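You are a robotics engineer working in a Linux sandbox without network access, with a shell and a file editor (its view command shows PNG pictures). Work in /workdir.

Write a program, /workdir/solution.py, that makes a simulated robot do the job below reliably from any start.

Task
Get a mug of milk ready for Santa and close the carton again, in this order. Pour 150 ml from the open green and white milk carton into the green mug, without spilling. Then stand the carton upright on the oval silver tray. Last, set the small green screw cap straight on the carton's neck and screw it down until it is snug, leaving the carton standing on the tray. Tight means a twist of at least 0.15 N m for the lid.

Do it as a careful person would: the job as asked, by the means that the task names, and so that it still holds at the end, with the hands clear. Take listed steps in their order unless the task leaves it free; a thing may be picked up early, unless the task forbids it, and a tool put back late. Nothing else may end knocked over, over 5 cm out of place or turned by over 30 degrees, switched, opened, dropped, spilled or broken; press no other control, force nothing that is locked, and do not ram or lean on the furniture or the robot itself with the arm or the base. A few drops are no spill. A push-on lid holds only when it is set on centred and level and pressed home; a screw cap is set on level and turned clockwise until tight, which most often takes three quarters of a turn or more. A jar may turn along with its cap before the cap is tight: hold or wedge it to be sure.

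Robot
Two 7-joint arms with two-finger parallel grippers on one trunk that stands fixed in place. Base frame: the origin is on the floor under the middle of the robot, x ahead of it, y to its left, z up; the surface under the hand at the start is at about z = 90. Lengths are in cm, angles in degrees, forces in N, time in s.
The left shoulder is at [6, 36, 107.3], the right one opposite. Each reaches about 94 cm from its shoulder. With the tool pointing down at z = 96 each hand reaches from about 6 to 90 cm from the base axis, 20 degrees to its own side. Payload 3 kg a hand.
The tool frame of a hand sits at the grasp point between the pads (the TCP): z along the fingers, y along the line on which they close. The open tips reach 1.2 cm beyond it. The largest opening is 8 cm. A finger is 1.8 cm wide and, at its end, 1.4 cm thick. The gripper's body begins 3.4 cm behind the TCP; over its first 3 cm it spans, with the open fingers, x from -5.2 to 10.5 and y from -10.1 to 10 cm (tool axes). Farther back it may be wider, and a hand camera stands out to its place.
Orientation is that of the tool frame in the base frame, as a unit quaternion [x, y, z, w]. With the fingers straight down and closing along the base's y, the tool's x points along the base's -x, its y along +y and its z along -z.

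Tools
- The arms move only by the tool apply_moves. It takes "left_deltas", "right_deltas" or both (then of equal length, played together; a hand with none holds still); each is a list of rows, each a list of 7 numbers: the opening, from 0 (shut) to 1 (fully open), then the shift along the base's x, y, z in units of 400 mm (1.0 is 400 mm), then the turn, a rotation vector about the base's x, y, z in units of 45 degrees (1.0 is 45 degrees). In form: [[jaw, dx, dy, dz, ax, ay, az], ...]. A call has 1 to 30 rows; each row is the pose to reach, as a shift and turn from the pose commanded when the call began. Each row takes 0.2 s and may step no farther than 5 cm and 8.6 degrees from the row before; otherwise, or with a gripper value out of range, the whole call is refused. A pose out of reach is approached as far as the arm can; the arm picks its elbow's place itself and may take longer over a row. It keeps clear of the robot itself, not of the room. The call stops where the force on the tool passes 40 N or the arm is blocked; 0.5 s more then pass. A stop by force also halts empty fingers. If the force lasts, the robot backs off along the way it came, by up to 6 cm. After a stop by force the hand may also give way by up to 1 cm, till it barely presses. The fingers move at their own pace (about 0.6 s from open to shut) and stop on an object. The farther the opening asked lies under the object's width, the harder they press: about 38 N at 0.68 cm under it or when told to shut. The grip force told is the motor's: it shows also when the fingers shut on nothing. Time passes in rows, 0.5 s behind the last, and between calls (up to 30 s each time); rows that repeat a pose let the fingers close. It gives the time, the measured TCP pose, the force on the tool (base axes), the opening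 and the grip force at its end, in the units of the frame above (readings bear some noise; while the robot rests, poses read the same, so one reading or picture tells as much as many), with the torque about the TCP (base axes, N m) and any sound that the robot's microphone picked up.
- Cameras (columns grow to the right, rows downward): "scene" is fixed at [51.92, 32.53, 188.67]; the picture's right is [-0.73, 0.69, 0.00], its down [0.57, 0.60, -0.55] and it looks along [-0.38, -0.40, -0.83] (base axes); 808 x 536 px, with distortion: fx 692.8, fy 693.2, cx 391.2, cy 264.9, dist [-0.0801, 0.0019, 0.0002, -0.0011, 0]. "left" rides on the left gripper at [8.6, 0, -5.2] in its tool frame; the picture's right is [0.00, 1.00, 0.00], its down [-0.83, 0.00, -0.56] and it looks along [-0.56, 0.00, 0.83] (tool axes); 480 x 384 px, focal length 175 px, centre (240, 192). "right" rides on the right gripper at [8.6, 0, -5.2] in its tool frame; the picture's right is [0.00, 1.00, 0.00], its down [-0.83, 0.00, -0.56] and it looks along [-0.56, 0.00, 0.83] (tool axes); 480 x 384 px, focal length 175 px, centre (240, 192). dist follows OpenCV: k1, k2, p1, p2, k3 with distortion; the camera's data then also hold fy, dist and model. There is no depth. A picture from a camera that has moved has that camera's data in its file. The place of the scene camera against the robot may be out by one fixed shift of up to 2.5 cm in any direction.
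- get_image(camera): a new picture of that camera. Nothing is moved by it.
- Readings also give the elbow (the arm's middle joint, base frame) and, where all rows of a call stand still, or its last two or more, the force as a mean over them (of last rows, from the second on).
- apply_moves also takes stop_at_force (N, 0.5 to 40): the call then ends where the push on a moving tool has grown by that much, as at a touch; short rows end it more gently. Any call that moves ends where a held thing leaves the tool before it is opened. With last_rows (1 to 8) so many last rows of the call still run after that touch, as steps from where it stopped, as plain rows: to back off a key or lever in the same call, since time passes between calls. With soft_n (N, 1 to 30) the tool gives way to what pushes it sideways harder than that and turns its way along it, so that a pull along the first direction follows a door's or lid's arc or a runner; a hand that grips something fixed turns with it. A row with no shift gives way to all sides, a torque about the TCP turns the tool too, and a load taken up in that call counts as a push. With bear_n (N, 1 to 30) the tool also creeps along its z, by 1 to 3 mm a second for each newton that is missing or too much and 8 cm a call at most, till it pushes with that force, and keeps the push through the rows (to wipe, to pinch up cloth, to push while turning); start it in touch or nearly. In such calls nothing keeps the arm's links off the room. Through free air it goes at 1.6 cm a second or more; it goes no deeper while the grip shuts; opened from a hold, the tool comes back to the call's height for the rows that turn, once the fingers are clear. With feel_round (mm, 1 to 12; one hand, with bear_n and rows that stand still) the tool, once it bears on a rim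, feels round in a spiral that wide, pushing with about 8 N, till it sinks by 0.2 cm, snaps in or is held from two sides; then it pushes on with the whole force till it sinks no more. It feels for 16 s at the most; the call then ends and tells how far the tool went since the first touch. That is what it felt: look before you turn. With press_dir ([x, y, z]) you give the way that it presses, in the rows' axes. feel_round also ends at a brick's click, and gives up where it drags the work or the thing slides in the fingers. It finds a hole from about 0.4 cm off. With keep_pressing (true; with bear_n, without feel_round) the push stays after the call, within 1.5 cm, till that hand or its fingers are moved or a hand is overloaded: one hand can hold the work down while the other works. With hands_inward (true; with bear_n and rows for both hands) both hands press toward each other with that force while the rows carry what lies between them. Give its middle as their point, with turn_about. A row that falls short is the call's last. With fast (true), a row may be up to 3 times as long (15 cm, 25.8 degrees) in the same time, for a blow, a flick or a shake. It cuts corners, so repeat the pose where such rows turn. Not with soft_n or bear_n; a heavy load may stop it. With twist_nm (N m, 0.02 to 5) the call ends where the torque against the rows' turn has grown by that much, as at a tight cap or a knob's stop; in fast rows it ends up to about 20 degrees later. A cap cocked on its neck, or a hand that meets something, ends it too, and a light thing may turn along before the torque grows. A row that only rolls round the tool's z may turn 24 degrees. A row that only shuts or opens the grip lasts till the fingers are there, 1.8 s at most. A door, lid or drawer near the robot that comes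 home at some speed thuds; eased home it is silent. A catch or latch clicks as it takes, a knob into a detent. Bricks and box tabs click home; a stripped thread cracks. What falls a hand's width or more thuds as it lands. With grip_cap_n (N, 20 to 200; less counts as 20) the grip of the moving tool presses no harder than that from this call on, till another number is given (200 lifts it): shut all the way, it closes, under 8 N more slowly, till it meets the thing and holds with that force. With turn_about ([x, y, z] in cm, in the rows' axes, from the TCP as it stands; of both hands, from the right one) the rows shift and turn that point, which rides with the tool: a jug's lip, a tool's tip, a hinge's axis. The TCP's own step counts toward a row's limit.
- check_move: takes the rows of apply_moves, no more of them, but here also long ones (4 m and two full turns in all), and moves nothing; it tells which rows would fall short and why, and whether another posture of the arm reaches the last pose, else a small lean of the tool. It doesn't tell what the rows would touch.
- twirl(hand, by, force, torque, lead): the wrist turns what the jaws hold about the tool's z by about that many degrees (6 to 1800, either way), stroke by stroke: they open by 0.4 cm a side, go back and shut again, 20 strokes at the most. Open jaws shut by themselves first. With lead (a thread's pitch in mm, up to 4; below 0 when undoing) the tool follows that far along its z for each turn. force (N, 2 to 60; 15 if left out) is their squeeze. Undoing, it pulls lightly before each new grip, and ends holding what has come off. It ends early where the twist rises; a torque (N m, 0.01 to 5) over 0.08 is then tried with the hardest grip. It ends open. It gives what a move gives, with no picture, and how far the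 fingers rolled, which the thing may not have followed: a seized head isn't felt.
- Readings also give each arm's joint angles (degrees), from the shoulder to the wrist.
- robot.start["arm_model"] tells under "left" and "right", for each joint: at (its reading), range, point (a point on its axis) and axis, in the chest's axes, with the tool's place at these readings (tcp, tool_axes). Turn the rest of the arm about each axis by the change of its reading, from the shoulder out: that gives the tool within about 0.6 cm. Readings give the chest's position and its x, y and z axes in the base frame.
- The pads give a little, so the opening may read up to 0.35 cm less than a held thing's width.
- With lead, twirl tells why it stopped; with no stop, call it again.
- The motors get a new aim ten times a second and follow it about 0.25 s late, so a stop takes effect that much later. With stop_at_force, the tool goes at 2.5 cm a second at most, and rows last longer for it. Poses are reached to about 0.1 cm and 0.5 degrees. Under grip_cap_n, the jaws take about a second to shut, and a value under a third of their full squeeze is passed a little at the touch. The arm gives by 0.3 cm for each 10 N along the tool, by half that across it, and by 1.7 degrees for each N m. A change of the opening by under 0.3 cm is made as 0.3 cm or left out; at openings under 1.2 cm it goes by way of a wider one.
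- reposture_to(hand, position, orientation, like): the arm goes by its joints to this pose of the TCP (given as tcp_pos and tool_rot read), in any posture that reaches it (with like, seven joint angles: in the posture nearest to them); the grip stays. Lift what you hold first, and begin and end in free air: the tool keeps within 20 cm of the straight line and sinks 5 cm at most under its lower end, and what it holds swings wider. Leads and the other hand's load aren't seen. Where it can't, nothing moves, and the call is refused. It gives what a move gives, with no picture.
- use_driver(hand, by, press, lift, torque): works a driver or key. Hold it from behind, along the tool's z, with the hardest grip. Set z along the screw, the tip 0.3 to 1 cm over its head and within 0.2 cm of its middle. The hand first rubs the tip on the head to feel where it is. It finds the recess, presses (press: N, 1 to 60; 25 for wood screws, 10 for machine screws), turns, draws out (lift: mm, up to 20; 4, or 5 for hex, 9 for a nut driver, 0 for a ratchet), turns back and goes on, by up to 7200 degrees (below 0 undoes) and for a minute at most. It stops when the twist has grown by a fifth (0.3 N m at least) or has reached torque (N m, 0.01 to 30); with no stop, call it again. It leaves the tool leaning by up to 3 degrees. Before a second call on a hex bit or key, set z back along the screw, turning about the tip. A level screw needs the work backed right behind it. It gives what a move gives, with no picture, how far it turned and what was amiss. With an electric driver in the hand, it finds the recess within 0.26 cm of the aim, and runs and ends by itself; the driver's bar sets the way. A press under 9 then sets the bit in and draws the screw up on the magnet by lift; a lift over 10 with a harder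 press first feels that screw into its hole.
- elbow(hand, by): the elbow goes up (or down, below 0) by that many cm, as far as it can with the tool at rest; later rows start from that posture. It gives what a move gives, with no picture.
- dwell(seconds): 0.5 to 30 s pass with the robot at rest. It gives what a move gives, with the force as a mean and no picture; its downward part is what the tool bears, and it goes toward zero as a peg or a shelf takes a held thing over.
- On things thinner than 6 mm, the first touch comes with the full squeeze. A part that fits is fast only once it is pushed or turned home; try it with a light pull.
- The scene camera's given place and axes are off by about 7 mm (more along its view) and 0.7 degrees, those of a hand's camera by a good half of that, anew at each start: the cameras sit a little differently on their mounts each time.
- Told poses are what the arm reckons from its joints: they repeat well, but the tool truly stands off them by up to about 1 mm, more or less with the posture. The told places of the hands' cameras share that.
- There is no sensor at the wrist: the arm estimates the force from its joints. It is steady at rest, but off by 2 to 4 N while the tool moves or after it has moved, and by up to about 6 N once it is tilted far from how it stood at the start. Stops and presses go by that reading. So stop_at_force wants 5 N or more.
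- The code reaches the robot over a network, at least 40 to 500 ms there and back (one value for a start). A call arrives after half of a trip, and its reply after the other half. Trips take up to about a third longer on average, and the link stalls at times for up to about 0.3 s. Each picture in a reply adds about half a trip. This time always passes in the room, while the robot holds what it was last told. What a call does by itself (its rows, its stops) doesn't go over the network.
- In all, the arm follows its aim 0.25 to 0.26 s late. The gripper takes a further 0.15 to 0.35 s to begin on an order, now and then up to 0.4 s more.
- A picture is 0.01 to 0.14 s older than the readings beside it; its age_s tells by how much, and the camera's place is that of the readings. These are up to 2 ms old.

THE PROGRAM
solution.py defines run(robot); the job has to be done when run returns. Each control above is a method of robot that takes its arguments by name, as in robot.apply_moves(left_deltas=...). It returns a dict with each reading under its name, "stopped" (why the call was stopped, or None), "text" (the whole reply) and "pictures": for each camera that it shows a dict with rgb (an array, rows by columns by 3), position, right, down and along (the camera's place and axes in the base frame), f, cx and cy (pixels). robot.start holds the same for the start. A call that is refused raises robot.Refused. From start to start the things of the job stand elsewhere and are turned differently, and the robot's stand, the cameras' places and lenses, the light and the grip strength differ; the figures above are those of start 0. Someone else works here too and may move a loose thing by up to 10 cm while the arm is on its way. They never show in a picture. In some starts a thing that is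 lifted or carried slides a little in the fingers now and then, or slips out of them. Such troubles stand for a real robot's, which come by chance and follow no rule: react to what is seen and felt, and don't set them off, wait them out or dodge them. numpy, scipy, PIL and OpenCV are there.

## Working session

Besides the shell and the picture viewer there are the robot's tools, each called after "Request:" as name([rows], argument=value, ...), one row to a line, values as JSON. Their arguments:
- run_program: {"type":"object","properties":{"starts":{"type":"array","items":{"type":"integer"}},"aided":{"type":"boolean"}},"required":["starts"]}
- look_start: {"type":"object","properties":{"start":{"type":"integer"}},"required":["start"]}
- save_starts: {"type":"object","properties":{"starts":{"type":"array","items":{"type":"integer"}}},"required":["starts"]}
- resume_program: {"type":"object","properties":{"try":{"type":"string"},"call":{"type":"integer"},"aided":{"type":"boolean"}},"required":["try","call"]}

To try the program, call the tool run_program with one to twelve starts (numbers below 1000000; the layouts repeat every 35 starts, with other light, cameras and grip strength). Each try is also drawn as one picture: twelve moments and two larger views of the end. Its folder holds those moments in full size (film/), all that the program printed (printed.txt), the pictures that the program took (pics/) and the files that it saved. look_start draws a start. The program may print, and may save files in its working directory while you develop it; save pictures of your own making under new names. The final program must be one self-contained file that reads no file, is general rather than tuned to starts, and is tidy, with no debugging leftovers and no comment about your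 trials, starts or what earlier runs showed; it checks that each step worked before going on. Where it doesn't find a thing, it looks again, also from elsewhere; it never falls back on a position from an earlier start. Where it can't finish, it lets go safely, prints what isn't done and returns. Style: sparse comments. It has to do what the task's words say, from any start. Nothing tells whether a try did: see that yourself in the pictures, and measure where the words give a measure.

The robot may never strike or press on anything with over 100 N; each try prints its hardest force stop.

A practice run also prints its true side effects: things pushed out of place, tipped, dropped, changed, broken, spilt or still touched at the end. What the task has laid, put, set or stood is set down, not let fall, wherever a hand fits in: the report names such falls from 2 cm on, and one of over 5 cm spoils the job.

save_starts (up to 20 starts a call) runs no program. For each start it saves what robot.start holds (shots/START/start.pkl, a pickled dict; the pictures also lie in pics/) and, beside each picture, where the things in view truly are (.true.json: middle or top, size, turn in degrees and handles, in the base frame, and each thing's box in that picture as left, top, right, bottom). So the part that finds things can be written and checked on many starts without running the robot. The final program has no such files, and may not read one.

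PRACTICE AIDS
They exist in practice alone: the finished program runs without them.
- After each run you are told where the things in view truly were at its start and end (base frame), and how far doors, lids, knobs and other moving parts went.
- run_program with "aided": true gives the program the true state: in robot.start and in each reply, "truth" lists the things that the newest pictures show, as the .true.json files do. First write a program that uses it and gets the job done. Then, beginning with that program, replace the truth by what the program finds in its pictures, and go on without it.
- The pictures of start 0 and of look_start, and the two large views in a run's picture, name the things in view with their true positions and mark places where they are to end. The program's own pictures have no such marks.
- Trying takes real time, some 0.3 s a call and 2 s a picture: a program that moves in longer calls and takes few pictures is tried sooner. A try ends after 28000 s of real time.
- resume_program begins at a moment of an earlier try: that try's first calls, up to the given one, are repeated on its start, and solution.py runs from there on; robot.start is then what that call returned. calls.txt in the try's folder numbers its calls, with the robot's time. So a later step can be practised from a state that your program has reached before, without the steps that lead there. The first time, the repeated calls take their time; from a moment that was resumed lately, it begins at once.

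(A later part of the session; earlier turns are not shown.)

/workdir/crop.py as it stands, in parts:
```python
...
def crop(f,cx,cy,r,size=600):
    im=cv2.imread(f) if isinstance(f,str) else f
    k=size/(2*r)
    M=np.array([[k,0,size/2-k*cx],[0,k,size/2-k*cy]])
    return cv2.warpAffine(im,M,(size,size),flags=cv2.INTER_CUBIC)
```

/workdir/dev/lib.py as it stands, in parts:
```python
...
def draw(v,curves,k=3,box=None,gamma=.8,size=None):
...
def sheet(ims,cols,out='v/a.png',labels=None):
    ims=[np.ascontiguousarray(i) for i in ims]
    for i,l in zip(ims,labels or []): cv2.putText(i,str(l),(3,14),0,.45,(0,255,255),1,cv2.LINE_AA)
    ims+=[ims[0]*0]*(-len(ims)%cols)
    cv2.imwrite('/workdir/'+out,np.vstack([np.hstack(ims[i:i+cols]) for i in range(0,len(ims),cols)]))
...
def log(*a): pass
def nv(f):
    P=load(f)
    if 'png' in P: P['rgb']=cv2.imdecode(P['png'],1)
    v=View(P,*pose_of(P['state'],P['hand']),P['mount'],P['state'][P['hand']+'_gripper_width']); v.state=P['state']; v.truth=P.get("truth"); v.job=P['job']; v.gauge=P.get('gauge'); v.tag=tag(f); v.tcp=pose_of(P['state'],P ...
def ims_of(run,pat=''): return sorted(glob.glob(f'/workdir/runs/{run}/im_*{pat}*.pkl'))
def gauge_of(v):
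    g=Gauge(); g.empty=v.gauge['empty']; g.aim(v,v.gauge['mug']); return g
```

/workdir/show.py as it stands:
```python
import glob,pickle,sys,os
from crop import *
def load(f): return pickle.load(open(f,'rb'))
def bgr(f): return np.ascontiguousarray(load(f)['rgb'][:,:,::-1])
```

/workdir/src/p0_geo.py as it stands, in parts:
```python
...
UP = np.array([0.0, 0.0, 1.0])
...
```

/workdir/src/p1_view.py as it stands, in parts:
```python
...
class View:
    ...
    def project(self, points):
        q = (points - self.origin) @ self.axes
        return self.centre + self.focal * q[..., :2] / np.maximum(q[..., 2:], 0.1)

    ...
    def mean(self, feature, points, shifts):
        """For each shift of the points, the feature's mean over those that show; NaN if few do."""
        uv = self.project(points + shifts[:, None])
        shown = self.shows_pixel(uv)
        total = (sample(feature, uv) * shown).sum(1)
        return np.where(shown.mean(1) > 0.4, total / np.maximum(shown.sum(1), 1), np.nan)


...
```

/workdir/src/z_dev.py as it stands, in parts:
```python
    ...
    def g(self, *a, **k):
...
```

Request:
run_program(starts=[300,301,302,303,304,305,306,307,308,309,310,311])

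```text
start 300: the program ran to its end; ended at 115 s after 96 calls; force stops 0; side effects: none; picture: runs/047_start300/film.png
truly, at the start (base frame, cm): milk carton middle [29.2, -15.0, 101.6], turned 155.0 degrees; mug middle [26.9, 13.8, 94.7], turned -176.0 degrees; silver tray middle [27.4, -43.8, 91.7], turned -80.0 degrees; table lamp middle [29.9, -64.8, 107.5], turned -90.0 degrees; berry sprig middle [40.9, -18.5, 92.7], turned -80.0 degrees; lid middle [26.0, -23.0, 90.5], turned -90.0 degrees; fir garland middle [58.2, -50.2, 103.3], turned -90.0 degrees
truly, at the end (base frame, cm): milk carton middle [29.2, -14.6, 101.6], turned 170.0 degrees; mug middle [26.9, 13.8, 94.7], turned -176.0 degrees; silver tray middle [27.4, -43.8, 91.7], turned -80.0 degrees; berry sprig middle [40.9, -18.5, 92.7], turned -80.0 degrees; lid middle [26.0, -23.0, 90.5], turned -90.0 degrees
truly, parts that move: left sideboard drawer slides from 0 (shut) to 340 (open) mm: 0 at the start, 0 to 0 on the way, 0 at the end
Stopped: the level in the mug does not rise as it should. Not done: pour the milk, stand the carton on the tray, screw the cap on.

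start 301: the program ran to its end; ended at 261 s after 182 calls; force stops 0; side effects: none; picture: runs/047_start301/film.png
truly, at the start (base frame, cm): milk carton middle [25.8, -7.8, 101.6], turned 69.0 degrees; mug middle [27.1, 13.7, 94.7], turned 1.0 degrees; silver tray middle [27.4, -38.8, 91.7], turned -80.0 degrees; table lamp middle [29.9, -59.8, 107.5], turned -90.0 degrees; fir garland middle [58.2, -45.2, 103.3], turned -90.0 degrees
truly, at the end (base frame, cm): milk carton middle [26.9, -36.6, 103.6], turned 80.0 degrees; mug middle [27.1, 13.7, 94.7], turned 1.0 degrees; silver tray middle [27.4, -38.8, 91.7], turned -80.0 degrees; lid middle [26.9, -36.6, 115.0], turned -40.0 degrees; berry sprig middle [40.9, -13.5, 92.7], turned -80.0 degrees; table lamp middle [29.9, -59.8, 107.5], turned -90.0 degrees; left sideboard drawer middle [42.2, 1.4, 76.1], slid to 0.0 (shut 0.0, open 34.0)
truly, parts that move: left sideboard drawer slides from 0 (shut) to 340 (open) mm: 0 at the start, 0 to 0 on the way, 0 at the end; wide sideboard drawer slides from 0 (shut) to 340 (open) mm: 0 at the start, 0 to 0 on the way, 0 at the end
The mug holds about 148 ml.
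Done.

start 302: the program ran to its end; ended at 234 s after 205 calls; force stops 0; side effects: none; picture: runs/047_start302/film.png
truly, at the start (base frame, cm): milk carton middle [29.5, -10.3, 101.6], turned -99.0 degrees; mug middle [32.0, 3.6, 94.7], turned 42.0 degrees; silver tray middle [27.4, -38.8, 91.7], turned -80.0 degrees; table lamp middle [29.9, -59.8, 107.5], turned -90.0 degrees; fir garland middle [58.2, -45.2, 103.3], turned -90.0 degrees
truly, at the end (base frame, cm): milk carton middle [26.6, -36.8, 103.6], turned -100.0 degrees; mug middle [32.0, 3.6, 94.7], turned 42.0 degrees; silver tray middle [27.4, -38.8, 91.7], turned -80.0 degrees; lid middle [26.6, -36.8, 115.0], turned -40.0 degrees; berry sprig middle [40.9, -13.5, 92.7], turned -80.0 degrees; table lamp middle [29.9, -59.8, 107.5], turned -90.0 degrees; left sideboard drawer middle [42.2, 1.4, 76.1], slid to 0.0 (shut 0.0, open 34.0)
truly, parts that move: left sideboard drawer slides from 0 (shut) to 340 (open) mm: 0 at the start, 0 to 0 on the way, 0 at the end; wide sideboard drawer slides from 0 (shut) to 340 (open) mm: 0 at the start, 0 to 0 on the way, 0 at the end
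The mug holds about 153 ml.
Done.

start 303: the program ran to its end; ended at 127 s after 139 calls; force stops 0; side effects: none; picture: runs/047_start303/film.png
truly, at the start (base frame, cm): milk carton middle [25.9, -9.6, 101.6], turned 136.0 degrees; mug middle [33.4, 18.4, 94.7], turned -173.0 degrees; silver tray middle [27.4, -38.8, 91.7], turned -80.0 degrees; table lamp middle [29.9, -59.8, 107.5], turned -90.0 degrees; fir garland middle [58.2, -45.2, 103.3], turned -90.0 degrees; berry sprig middle [40.9, -13.5, 92.7], turned -80.0 degrees; lid middle [26.0, -18.0, 90.5], turned -90.0 degrees
truly, at the end (base frame, cm): milk carton middle [25.8, -9.2, 101.6], turned 170.0 degrees; mug middle [33.4, 18.4, 94.7], turned -173.0 degrees; silver tray middle [27.4, -38.8, 91.7], turned -80.0 degrees; berry sprig middle [40.9, -13.5, 92.7], turned -80.0 degrees; lid middle [26.0, -18.0, 90.5], turned -90.0 degrees; left sideboard drawer middle [42.2, 1.4, 76.1], slid to 0.0 (shut 0.0, open 34.0)
truly, parts that move: left sideboard drawer slides from 0 (shut) to 340 (open) mm: 0 at the start, 0 to 0 on the way, 0 at the end
Stopped: the level in the mug does not rise as it should. Not done: pour the milk, stand the carton on the tray, screw the cap on.

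start 304: the program ran to its end; ended at 247 s after 201 calls; force stops 0; side effects: none; picture: runs/047_start304/film.png
truly, at the start (base frame, cm): milk carton middle [35.0, 4.9, 101.6], turned -102.0 degrees; mug middle [30.6, 23.1, 94.7], turned 172.0 degrees; silver tray middle [27.4, -38.8, 91.7], turned -80.0 degrees; fir garland middle [58.2, -45.2, 103.3], turned -90.0 degrees; table lamp middle [29.9, -59.8, 107.5], turned -90.0 degrees; berry sprig middle [40.9, -13.5, 92.7], turned -80.0 degrees
truly, at the end (base frame, cm): milk carton middle [26.9, -36.5, 103.6], turned -100.0 degrees; mug middle [30.6, 23.1, 94.7], turned 172.0 degrees; silver tray middle [27.4, -38.8, 91.7], turned -80.0 degrees; lid middle [26.9, -36.5, 115.1], turned -40.0 degrees; berry sprig middle [40.9, -13.5, 92.7], turned -80.0 degrees; table lamp middle [29.9, -59.8, 107.5], turned -90.0 degrees
truly, parts that move: left sideboard drawer slides from 0 (shut) to 340 (open) mm: 0 at the start, 0 to 0 on the way, 0 at the end
The mug holds about 146 ml.
Done.

start 305: the program ran to its end; ended at 323 s after 203 calls; force stops 0; side effects: none; picture: runs/047_start305/film.png
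truly, at the start (base frame, cm): milk carton middle [32.5, -13.5, 101.6], turned 53.0 degrees; mug middle [35.9, 1.2, 94.7], turned 17.0 degrees; silver tray middle [32.4, -43.8, 91.7], turned -80.0 degrees; table lamp middle [34.9, -64.8, 107.5], turned -90.0 degrees; fir garland middle [63.2, -50.2, 103.3], turned -90.0 degrees; berry sprig middle [45.9, -18.5, 92.7], turned -80.0 degrees
truly, at the end (base frame, cm): milk carton middle [31.7, -41.4, 103.6], turned 80.0 degrees; mug middle [35.9, 1.2, 94.7], turned 17.0 degrees; silver tray middle [32.4, -43.8, 91.7], turned -80.0 degrees; lid middle [31.7, -41.4, 115.1], turned -54.0 degrees; berry sprig middle [45.9, -18.5, 92.7], turned -80.0 degrees; table lamp middle [34.9, -64.8, 107.5], turned -90.0 degrees; left sideboard drawer middle [47.2, -3.6, 76.1], slid to 0.0 (shut 0.0, open 34.0)
truly, parts that move: left sideboard drawer slides from 0 (shut) to 340 (open) mm: 0 at the start, 0 to 0 on the way, 0 at the end
The mug holds about 172 ml.
Done.

start 306: the program ran to its end; ended at 317 s after 198 calls; force stops 0; side effects: none; picture: runs/047_start306/film.png
truly, at the start (base frame, cm): milk carton middle [29.9, -16.1, 101.6], turned 12.0 degrees; mug middle [36.3, -3.8, 94.7], turned 95.0 degrees; silver tray middle [32.4, -43.8, 91.7], turned -80.0 degrees; table lamp middle [34.9, -64.8, 107.5], turned -90.0 degrees
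truly, at the end (base frame, cm): milk carton middle [32.1, -41.7, 103.6], turned -9.0 degrees; mug middle [36.3, -3.8, 94.7], turned 95.0 degrees; silver tray middle [32.4, -43.8, 91.7], turned -80.0 degrees; lid middle [32.1, -41.7, 115.0], turned -40.0 degrees; berry sprig middle [45.9, -18.5, 92.7], turned -80.0 degrees; table lamp middle [34.9, -64.8, 107.5], turned -90.0 degrees
truly, parts that move: left sideboard drawer slides from 0 (shut) to 340 (open) mm: 0 at the start, 0 to 0 on the way, 0 at the end; lamp knob turns from 0 (shut) to 90 (open) degrees: 90 at the start, 90 to 90 on the way, 90 at the end
The mug holds about 150 ml.
Done.

start 307: the program ran to its end; ended at 227 s after 204 calls; force stops 0; side effects: none; picture: runs/047_start307/film.png
truly, at the start (base frame, cm): milk carton middle [32.2, -3.8, 101.6], turned -170.0 degrees; mug middle [26.3, 17.2, 94.7], turned 84.0 degrees; silver tray middle [27.4, -43.8, 91.7], turned -80.0 degrees; fir garland middle [58.2, -50.2, 103.3], turned -90.0 degrees; table lamp middle [29.9, -64.8, 107.5], turned -90.0 degrees; berry sprig middle [40.9, -18.5, 92.7], turned -80.0 degrees
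truly, at the end (base frame, cm): milk carton middle [27.1, -41.4, 103.6], turned 171.0 degrees; mug middle [26.3, 17.2, 94.7], turned 84.0 degrees; silver tray middle [27.4, -43.8, 91.7], turned -80.0 degrees; lid middle [27.1, -41.4, 115.0], turned -40.0 degrees; berry sprig middle [40.9, -18.5, 92.7], turned -80.0 degrees; table lamp middle [29.9, -64.8, 107.5], turned -90.0 degrees; left sideboard drawer middle [42.2, -3.6, 76.1], slid to 0.0 (shut 0.0, open 34.0)
truly, parts that move: left sideboard drawer slides from 0 (shut) to 340 (open) mm: 0 at the start, 0 to 0 on the way, 0 at the end; wide sideboard drawer slides from 0 (shut) to 340 (open) mm: 0 at the start, 0 to 0 on the way, 0 at the end
The mug holds about 148 ml.
Done.

start 308: the program ran to its end; ended at 128 s after 106 calls; force stops 0; side effects: none; picture: runs/047_start308/film.png
truly, at the start (base frame, cm): milk carton middle [27.7, -4.4, 101.6], turned 124.0 degrees; mug middle [32.1, 18.7, 94.7], turned 138.0 degrees; silver tray middle [27.4, -33.8, 91.7], turned -80.0 degrees; fir garland middle [58.2, -40.2, 103.3], turned -90.0 degrees; table lamp middle [29.9, -54.8, 107.5], turned -90.0 degrees
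truly, at the end (base frame, cm): milk carton middle [27.5, -4.1, 101.6], turned 170.0 degrees; mug middle [32.1, 18.7, 94.7], turned 138.0 degrees; silver tray middle [27.4, -33.8, 91.7], turned -80.0 degrees; berry sprig middle [40.9, -8.5, 92.7], turned -80.0 degrees; lid middle [26.0, -13.0, 90.5], turned -90.0 degrees; table lamp middle [29.9, -54.8, 107.5], turned -90.0 degrees
truly, parts that move: left sideboard drawer slides from 0 (shut) to 340 (open) mm: 0 at the start, 0 to 0 on the way, 0 at the end
Stopped: the level in the mug does not rise as it should. Not done: pour the milk, stand the carton on the tray, screw the cap on.

start 309: the program ran to its end; ended at 248 s after 188 calls; force stops 0; side effects: none; picture: runs/047_start309/film.png
truly, at the start (base frame, cm): milk carton middle [33.4, -7.9, 101.6], turned -23.0 degrees; mug middle [35.8, 5.1, 94.7], turned 178.0 degrees; silver tray middle [32.4, -43.8, 91.7], turned -80.0 degrees; table lamp middle [34.9, -64.8, 107.5], turned -90.0 degrees; fir garland middle [63.2, -50.2, 103.3], turned -90.0 degrees; berry sprig middle [45.9, -18.5, 92.7], turned -80.0 degrees
truly, at the end (base frame, cm): milk carton middle [32.1, -41.0, 103.6], turned -10.0 degrees; mug middle [35.8, 5.1, 94.7], turned 178.0 degrees; silver tray middle [32.4, -43.8, 91.7], turned -80.0 degrees; lid middle [32.1, -41.0, 115.0], turned -55.0 degrees; berry sprig middle [45.9, -18.5, 92.7], turned -80.0 degrees; table lamp middle [34.9, -64.8, 107.5], turned -90.0 degrees; left sideboard drawer middle [47.2, -3.6, 76.1], slid to 0.0 (shut 0.0, open 34.0)
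truly, parts that move: left sideboard drawer slides from 0 (shut) to 340 (open) mm: 0 at the start, 0 to 0 on the way, 0 at the end; wide sideboard drawer slides from 0 (shut) to 340 (open) mm: 0 at the start, 0 to 0 on the way, 0 at the end
The mug holds about 157 ml.
Done.

start 310: the program ran to its end; ended at 278 s after 174 calls; force stops 0; side effects: none; picture: runs/047_start310/film.png
truly, at the start (base frame, cm): milk carton middle [31.6, -14.9, 101.6], turned -47.0 degrees; mug middle [33.2, 3.2, 94.7], turned -7.0 degrees; silver tray middle [32.4, -43.8, 91.7], turned -80.0 degrees; table lamp middle [34.9, -64.8, 107.5], turned -90.0 degrees; fir garland middle [63.2, -50.2, 103.3], turned -90.0 degrees; berry sprig middle [45.9, -18.5, 92.7], turned -80.0 degrees
truly, at the end (base frame, cm): milk carton middle [31.9, -41.2, 103.6], turned -10.0 degrees; mug middle [33.2, 3.2, 94.7], turned -7.0 degrees; silver tray middle [32.4, -43.8, 91.7], turned -80.0 degrees; lid middle [31.9, -41.2, 115.1], turned -40.0 degrees; berry sprig middle [45.9, -18.5, 92.7], turned -80.0 degrees; table lamp middle [34.9, -64.8, 107.5], turned -90.0 degrees; left sideboard drawer middle [47.2, -3.6, 76.1], slid to 0.0 (shut 0.0, open 34.0)
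truly, parts that move: left sideboard drawer slides from 0 (shut) to 340 (open) mm: 0 at the start, 0 to 0 on the way, 0 at the end; wide sideboard drawer slides from 0 (shut) to 340 (open) mm: 0 at the start, 0 to 0 on the way, 0 at the end
The mug holds about 146 ml.
Done.

start 311: the program ran to its end; ended at 275 s after 174 calls; force stops 0; side effects: none; picture: runs/047_start311/film.png
truly, at the start (base frame, cm): milk carton middle [30.2, -6.4, 101.6], turned 0.0 degrees; mug middle [33.7, 8.7, 94.7], turned -74.0 degrees; silver tray middle [27.4, -38.8, 91.7], turned -80.0 degrees; fir garland middle [58.2, -45.2, 103.3], turned -90.0 degrees; table lamp middle [29.9, -59.8, 107.5], turned -90.0 degrees; berry sprig middle [40.9, -13.5, 92.7], turned -80.0 degrees; lid middle [26.0, -18.0, 90.5], turned -90.0 degrees
truly, at the end (base frame, cm): milk carton middle [26.7, -36.4, 103.6], turned -10.0 degrees; mug middle [33.7, 8.7, 94.7], turned -74.0 degrees; silver tray middle [27.4, -38.8, 91.7], turned -80.0 degrees; lid middle [26.7, -36.4, 115.0], turned -40.0 degrees; berry sprig middle [40.9, -13.5, 92.7], turned -80.0 degrees; table lamp middle [29.9, -59.8, 107.5], turned -90.0 degrees; left sideboard drawer middle [42.2, 1.4, 76.1], slid to 0.0 (shut 0.0, open 34.0)
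truly, parts that move: left sideboard drawer slides from 0 (shut) to 340 (open) mm: 0 at the start, 0 to 0 on the way, 0 at the end; wide sideboard drawer slides from 0 (shut) to 340 (open) mm: 0 at the start, 0 to 0 on the way, 0 at the end
The mug holds about 146 ml.
Done.
```

```bash
cd /workdir; cat > dev/pl.py <<'E'
import sys,glob
for a in sys.argv[1:]:
  for d in sorted(glob.glob(f'/workdir/runs/{a}')):
    out=[]
    for l in open(d+'/log.txt'):
        w=l.split()
        if w[1]=='wait': out.append(f'w{float(w[2]):.0f}:{w[3]}/{float(w[4]):.0f}')
        elif w[1]=='flow': out.append(f'{float(w[2]):.1f}:{float(w[3]):.0f}')
        elif w[1]=='rest': out.append(f'REST{w[3]}')
        elif w[1]=='SLID': out.append('SLID'+l[l.index('['):l.index(']')+1])
        elif w[1]=='done' and w[2]=='await_milk': out.append(f'| t{w[0]}')
        elif w[1]=='TROUBLE': out.append(f'! t{w[0]}')
    print(d.split('/')[-1],' '.join(out))
E
python3 dev/pl.py '047_start30[0358]' 047_start302 047_start309; cat dev/t5.py
```

```text
047_start300 w50:0.07/0 w55:0.20/0 w60:0.08/0 w65:0.07/0 w70:0.28/0 | t60.0 69.9:0 71.0:0 71.9:0 73.0:0 74.0:0 74.8:0 75.6:0 76.3:0 76.9:0 77.4:0 78.0:0 78.5:0 78.9:0 79.3:0 79.7:0 80.1:0 80.5:0 80.9:0 81.2:0 81.6:0 ! t80.6
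047_start303 w50:0.13/0 w55:0.05/0 w60:0.16/0 w65:0.12/0 w70:0.10/0 w73:0.09/0 w76:0.08/0 w77:0.14/0 w79:0.08/0 w80:0.08/0 w81:0.06/0 w82:0.18/0 w83:0.10/0 w84:0.08/0 w85:0.25/0 | t66.0 85.4:0 85.8:0 86.1:0 86.4:0 86.7:0 87.1:0 87.4:0 87.7:0 88.0:0 88.4:0 88.7:0 89.0:0 89.3:0 89.7:6 90.0:7 90.3:9 90.6:17 90.8:24 91.0:22 91.2:30 91.4:32 91.6:36 91.8:36 92.1:47 92.3:54 92.5:62 92.6:58 92.7:71 92.9:73 93.0:79 ! t92.3
047_start305 w50:0.05/0 w55:0.12/0 w60:0.07/0 w65:0.13/0 w70:0.16/0 w73:0.05/0 w76:0.11/0 w77:0.11/0 w79:0.11/0 w80:0.07/0 w81:0.06/0 w82:0.15/0 w83:0.08/0 w84:0.06/0 w85:0.09/0 w87:0.06/0 w88:1.23/0 | t97.2 87.7:0 88.0:0 88.3:0 88.9:0 89.5:7 90.2:19 90.6:30 91.0:37 91.3:49 91.6:54 92.0:65 92.4:71 92.8:82 93.2:93 93.6:107 93.9:120 94.0:125 94.0:131 94.1:140 94.2:144 94.2:151 REST117.79 w91:0.04/122 w92:0.07/120 w93:0.23/122 w93:0.32/125 | t145.4 93.3:120 93.6:125 93.8:108 94.4:120 95.0:127 95.3:129 95.4:131 95.7:176 REST172.01
047_start308 w50:0.09/0 w55:0.15/0 w60:0.08/0 w65:0.25/0 | t73.7 65.0:0 66.6:0 68.0:0 69.5:0 71.1:0 72.4:0 73.3:0 74.2:0 75.0:0 75.8:0 76.4:0 77.0:0 77.5:0 78.0:0 78.5:0 78.9:0 79.3:0 79.7:0 80.1:0 80.4:0 80.8:0 ! t95.0
047_start302 w50:0.15/0 w55:0.09/0 w60:0.10/0 w65:0.09/0 w70:0.16/0 w73:0.13/0 w76:0.11/0 w77:0.12/0 w79:0.18/0 w80:0.11/0 w81:0.11/0 w82:0.13/0 w83:0.09/0 w84:0.09/0 w85:0.12/0 w87:0.10/0 w88:0.12/0 w89:0.12/0 w90:0.13/0 w91:0.10/0 w92:0.91/0 | t73.1 92.1:0 92.4:6 92.7:11 93.0:17 93.2:22 93.4:28 93.6:22 93.8:30 94.1:34 94.3:43 94.6:45 94.8:58 95.0:60 95.1:60 95.3:67 95.6:79 95.8:92 95.9:90 96.0:97 96.2:99 96.5:110 96.8:114 97.0:118 97.2:125 97.3:133 97.4:133 97.4:138 97.3:146 97.3:146 97.4:157 REST153.31
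047_start309 w50:0.13/0 w55:0.14/0 w60:0.18/0 w65:0.16/0 w70:0.25/0 w73:0.19/0 w76:0.21/0 w77:0.21/0 w79:0.16/0 w80:0.23/0 w81:0.15/0 w82:0.15/0 w83:0.17/0 w84:0.20/0 w85:0.16/0 w87:0.18/0 w88:0.20/0 w89:0.33/0 | t79.5 88.8:6 89.1:7 89.4:7 89.8:9 90.3:22 90.6:30 90.8:37 91.0:47 91.2:54 91.4:56 91.6:65 91.9:64 92.3:73 92.6:77 92.9:92 93.1:92 93.3:103 93.5:105 93.8:122 93.8:122 93.9:125 94.0:129 94.2:140 94.2:142 94.3:146 94.3:153 REST157.05
from lib import *
ims=[];lab=[]
for run in sys.argv[1:]:
    fs=ims_of(run,'run_milk'); fs=[fs[i] for i in np.linspace(1,len(fs)-1,5).astype(int)]+ims_of(run,'fill_mug.look')[-1:]
    for f in fs:
        v=nv(f); g=gauge_of(v); V=g.volume(v); z=MUG_FLOOR+V/np.pi/MUG_BORE**2
        uv=v.project(g.mug-1*UP)
        a=draw(v,[g.mug*FLAT+arc(MUG_BORE,z,bearing(g.mug-v.origin)-70,bearing(g.mug-v.origin)+70,5)],box=(uv[0],uv[1],85),size=310,gamma=.65)
        d=np.clip(128+200*(g.shade(v)-g.empty),0,255).astype(np.uint8)[::-1]; d=cv2.cvtColor(cv2.resize(d,(310,len(g.HEIGHTS))),cv2.COLOR_GRAY2BGR)
        y=int(round((g.HEIGHTS[-1]-z)/.05)); d[y,:25]=(0,0,255); d[y,-25:]=(0,0,255)
        ims.append(np.vstack([a,d])); lab.append(f'{v.tag} {V:.0f}')
sheet(ims,6,labels=lab)
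```

```bash
cd /workdir/dev; python3 t5.py 047_start305 047_start302 047_start309
```

```text
(no output)
```

View /workdir/v/a.png

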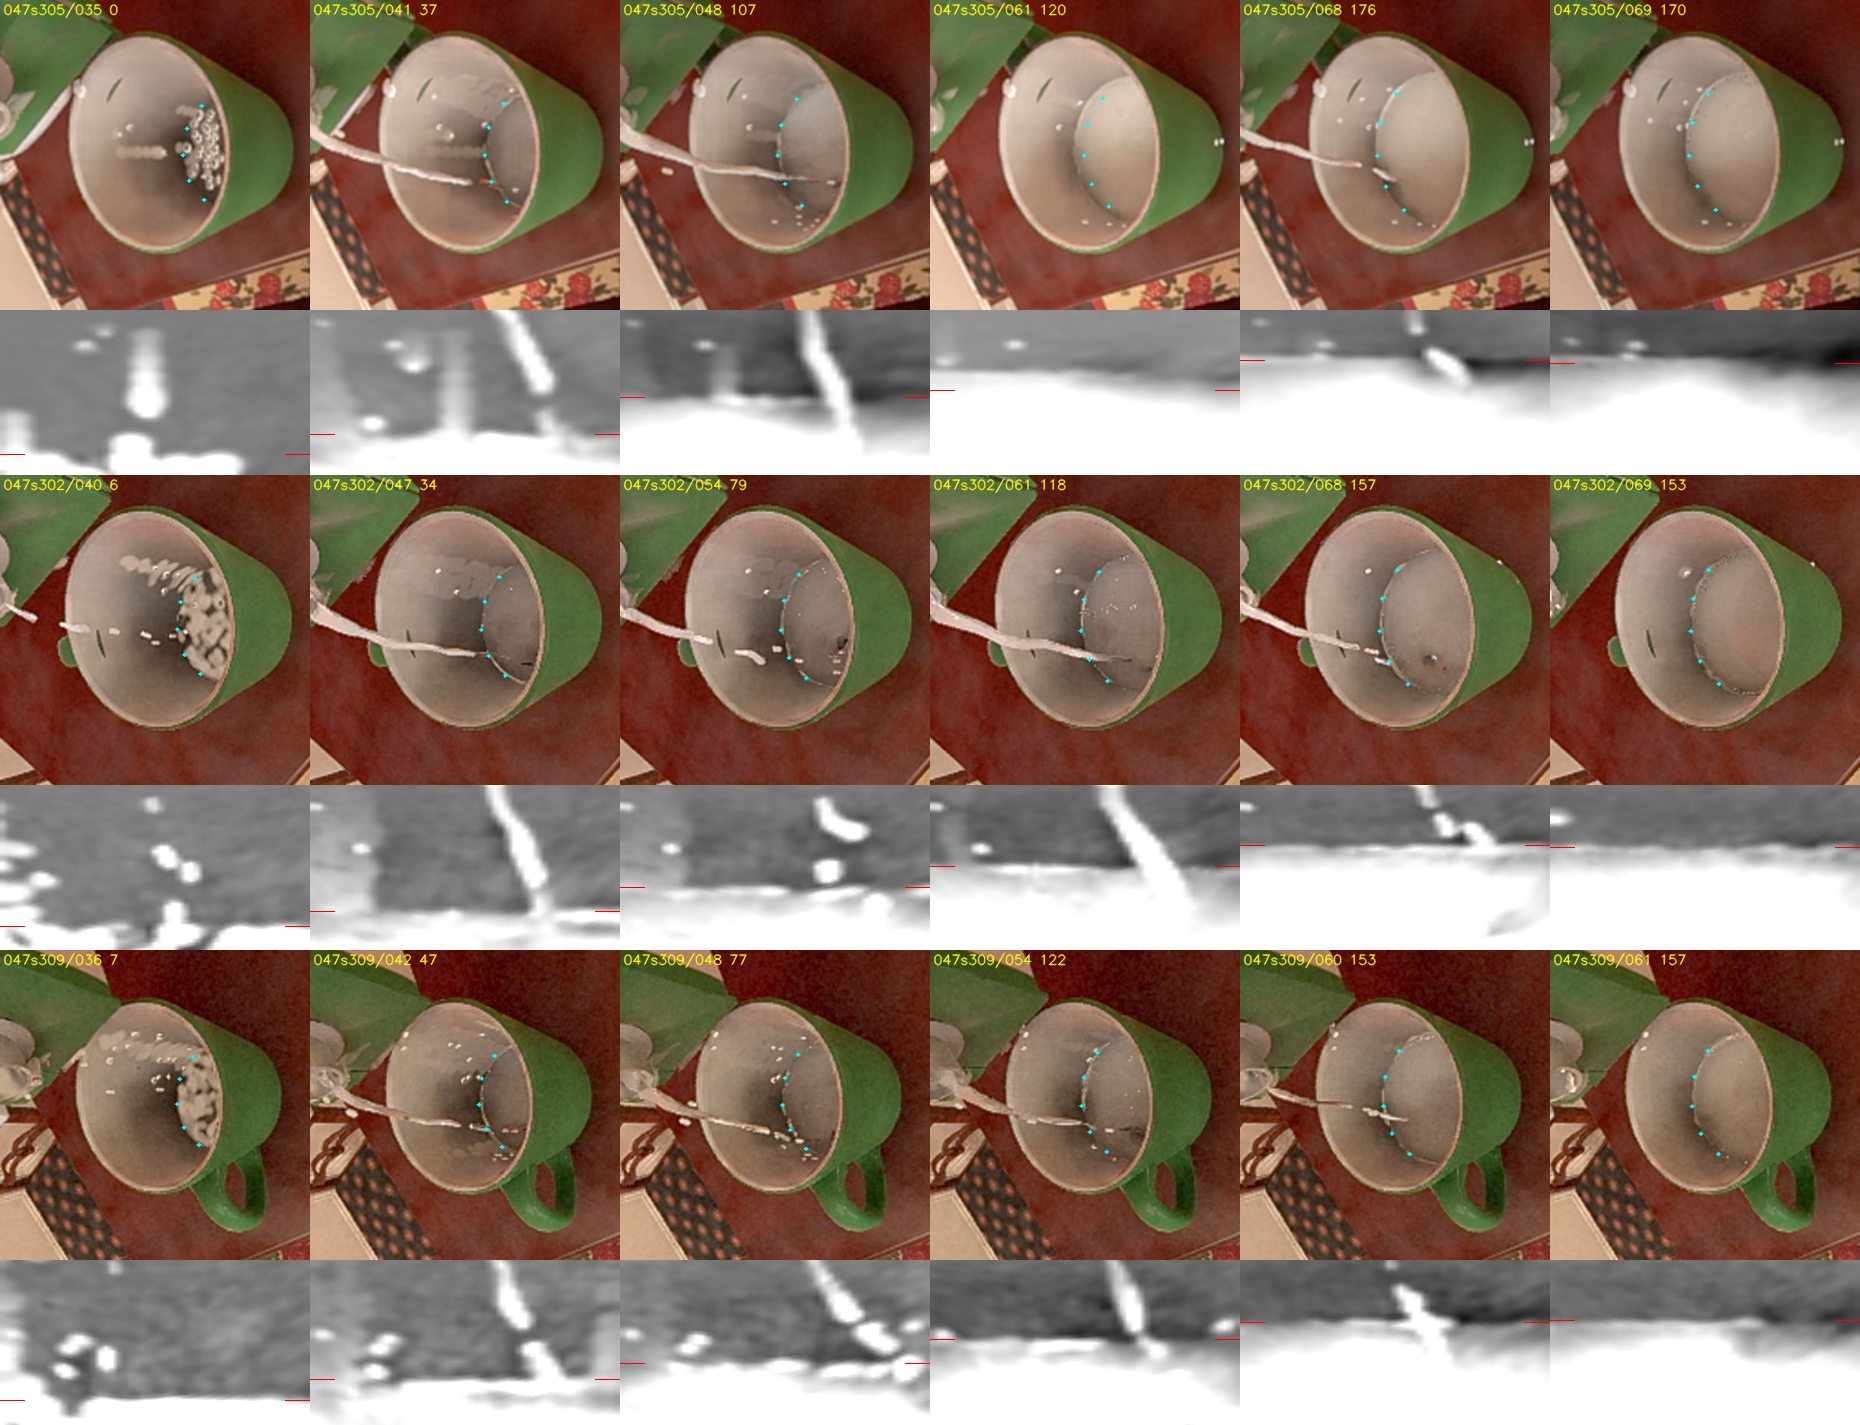

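```bash
cd /workdir/dev; cat > t6.py <<'E'
from lib import *
ims=[];lab=[]
for run in sys.argv[1:]:
    fs=ims_of(run,'await_milk'); first=ims_of(run,'run_milk')[0]; fs=[f for f in fs if f<first][-2:]
    a,b=[nv(f) for f in fs]; g=gauge_of(b); uv=b.project(g.mug-1*UP)
    A=draw(b,[],box=(uv[0],uv[1],85),size=230,gamma=.65)
    d=np.log(b.image.mean(2)+10)-np.log(a.image.mean(2)+10); d=np.clip(128+400*d,0,255).astype(np.uint8)
    D=crop(cv2.cvtColor(d,cv2.COLOR_GRAY2BGR),uv[0],uv[1],85,230)
    ims.append(np.vstack([A,D])); lab.append(f'{b.tag}')
sheet(ims,6,labels=lab)
E
python3 t6.py 047_start30{0,3,8,9,1,2,4,5,6,7} 047_start31{0,1}
```

```text
(no output)
```

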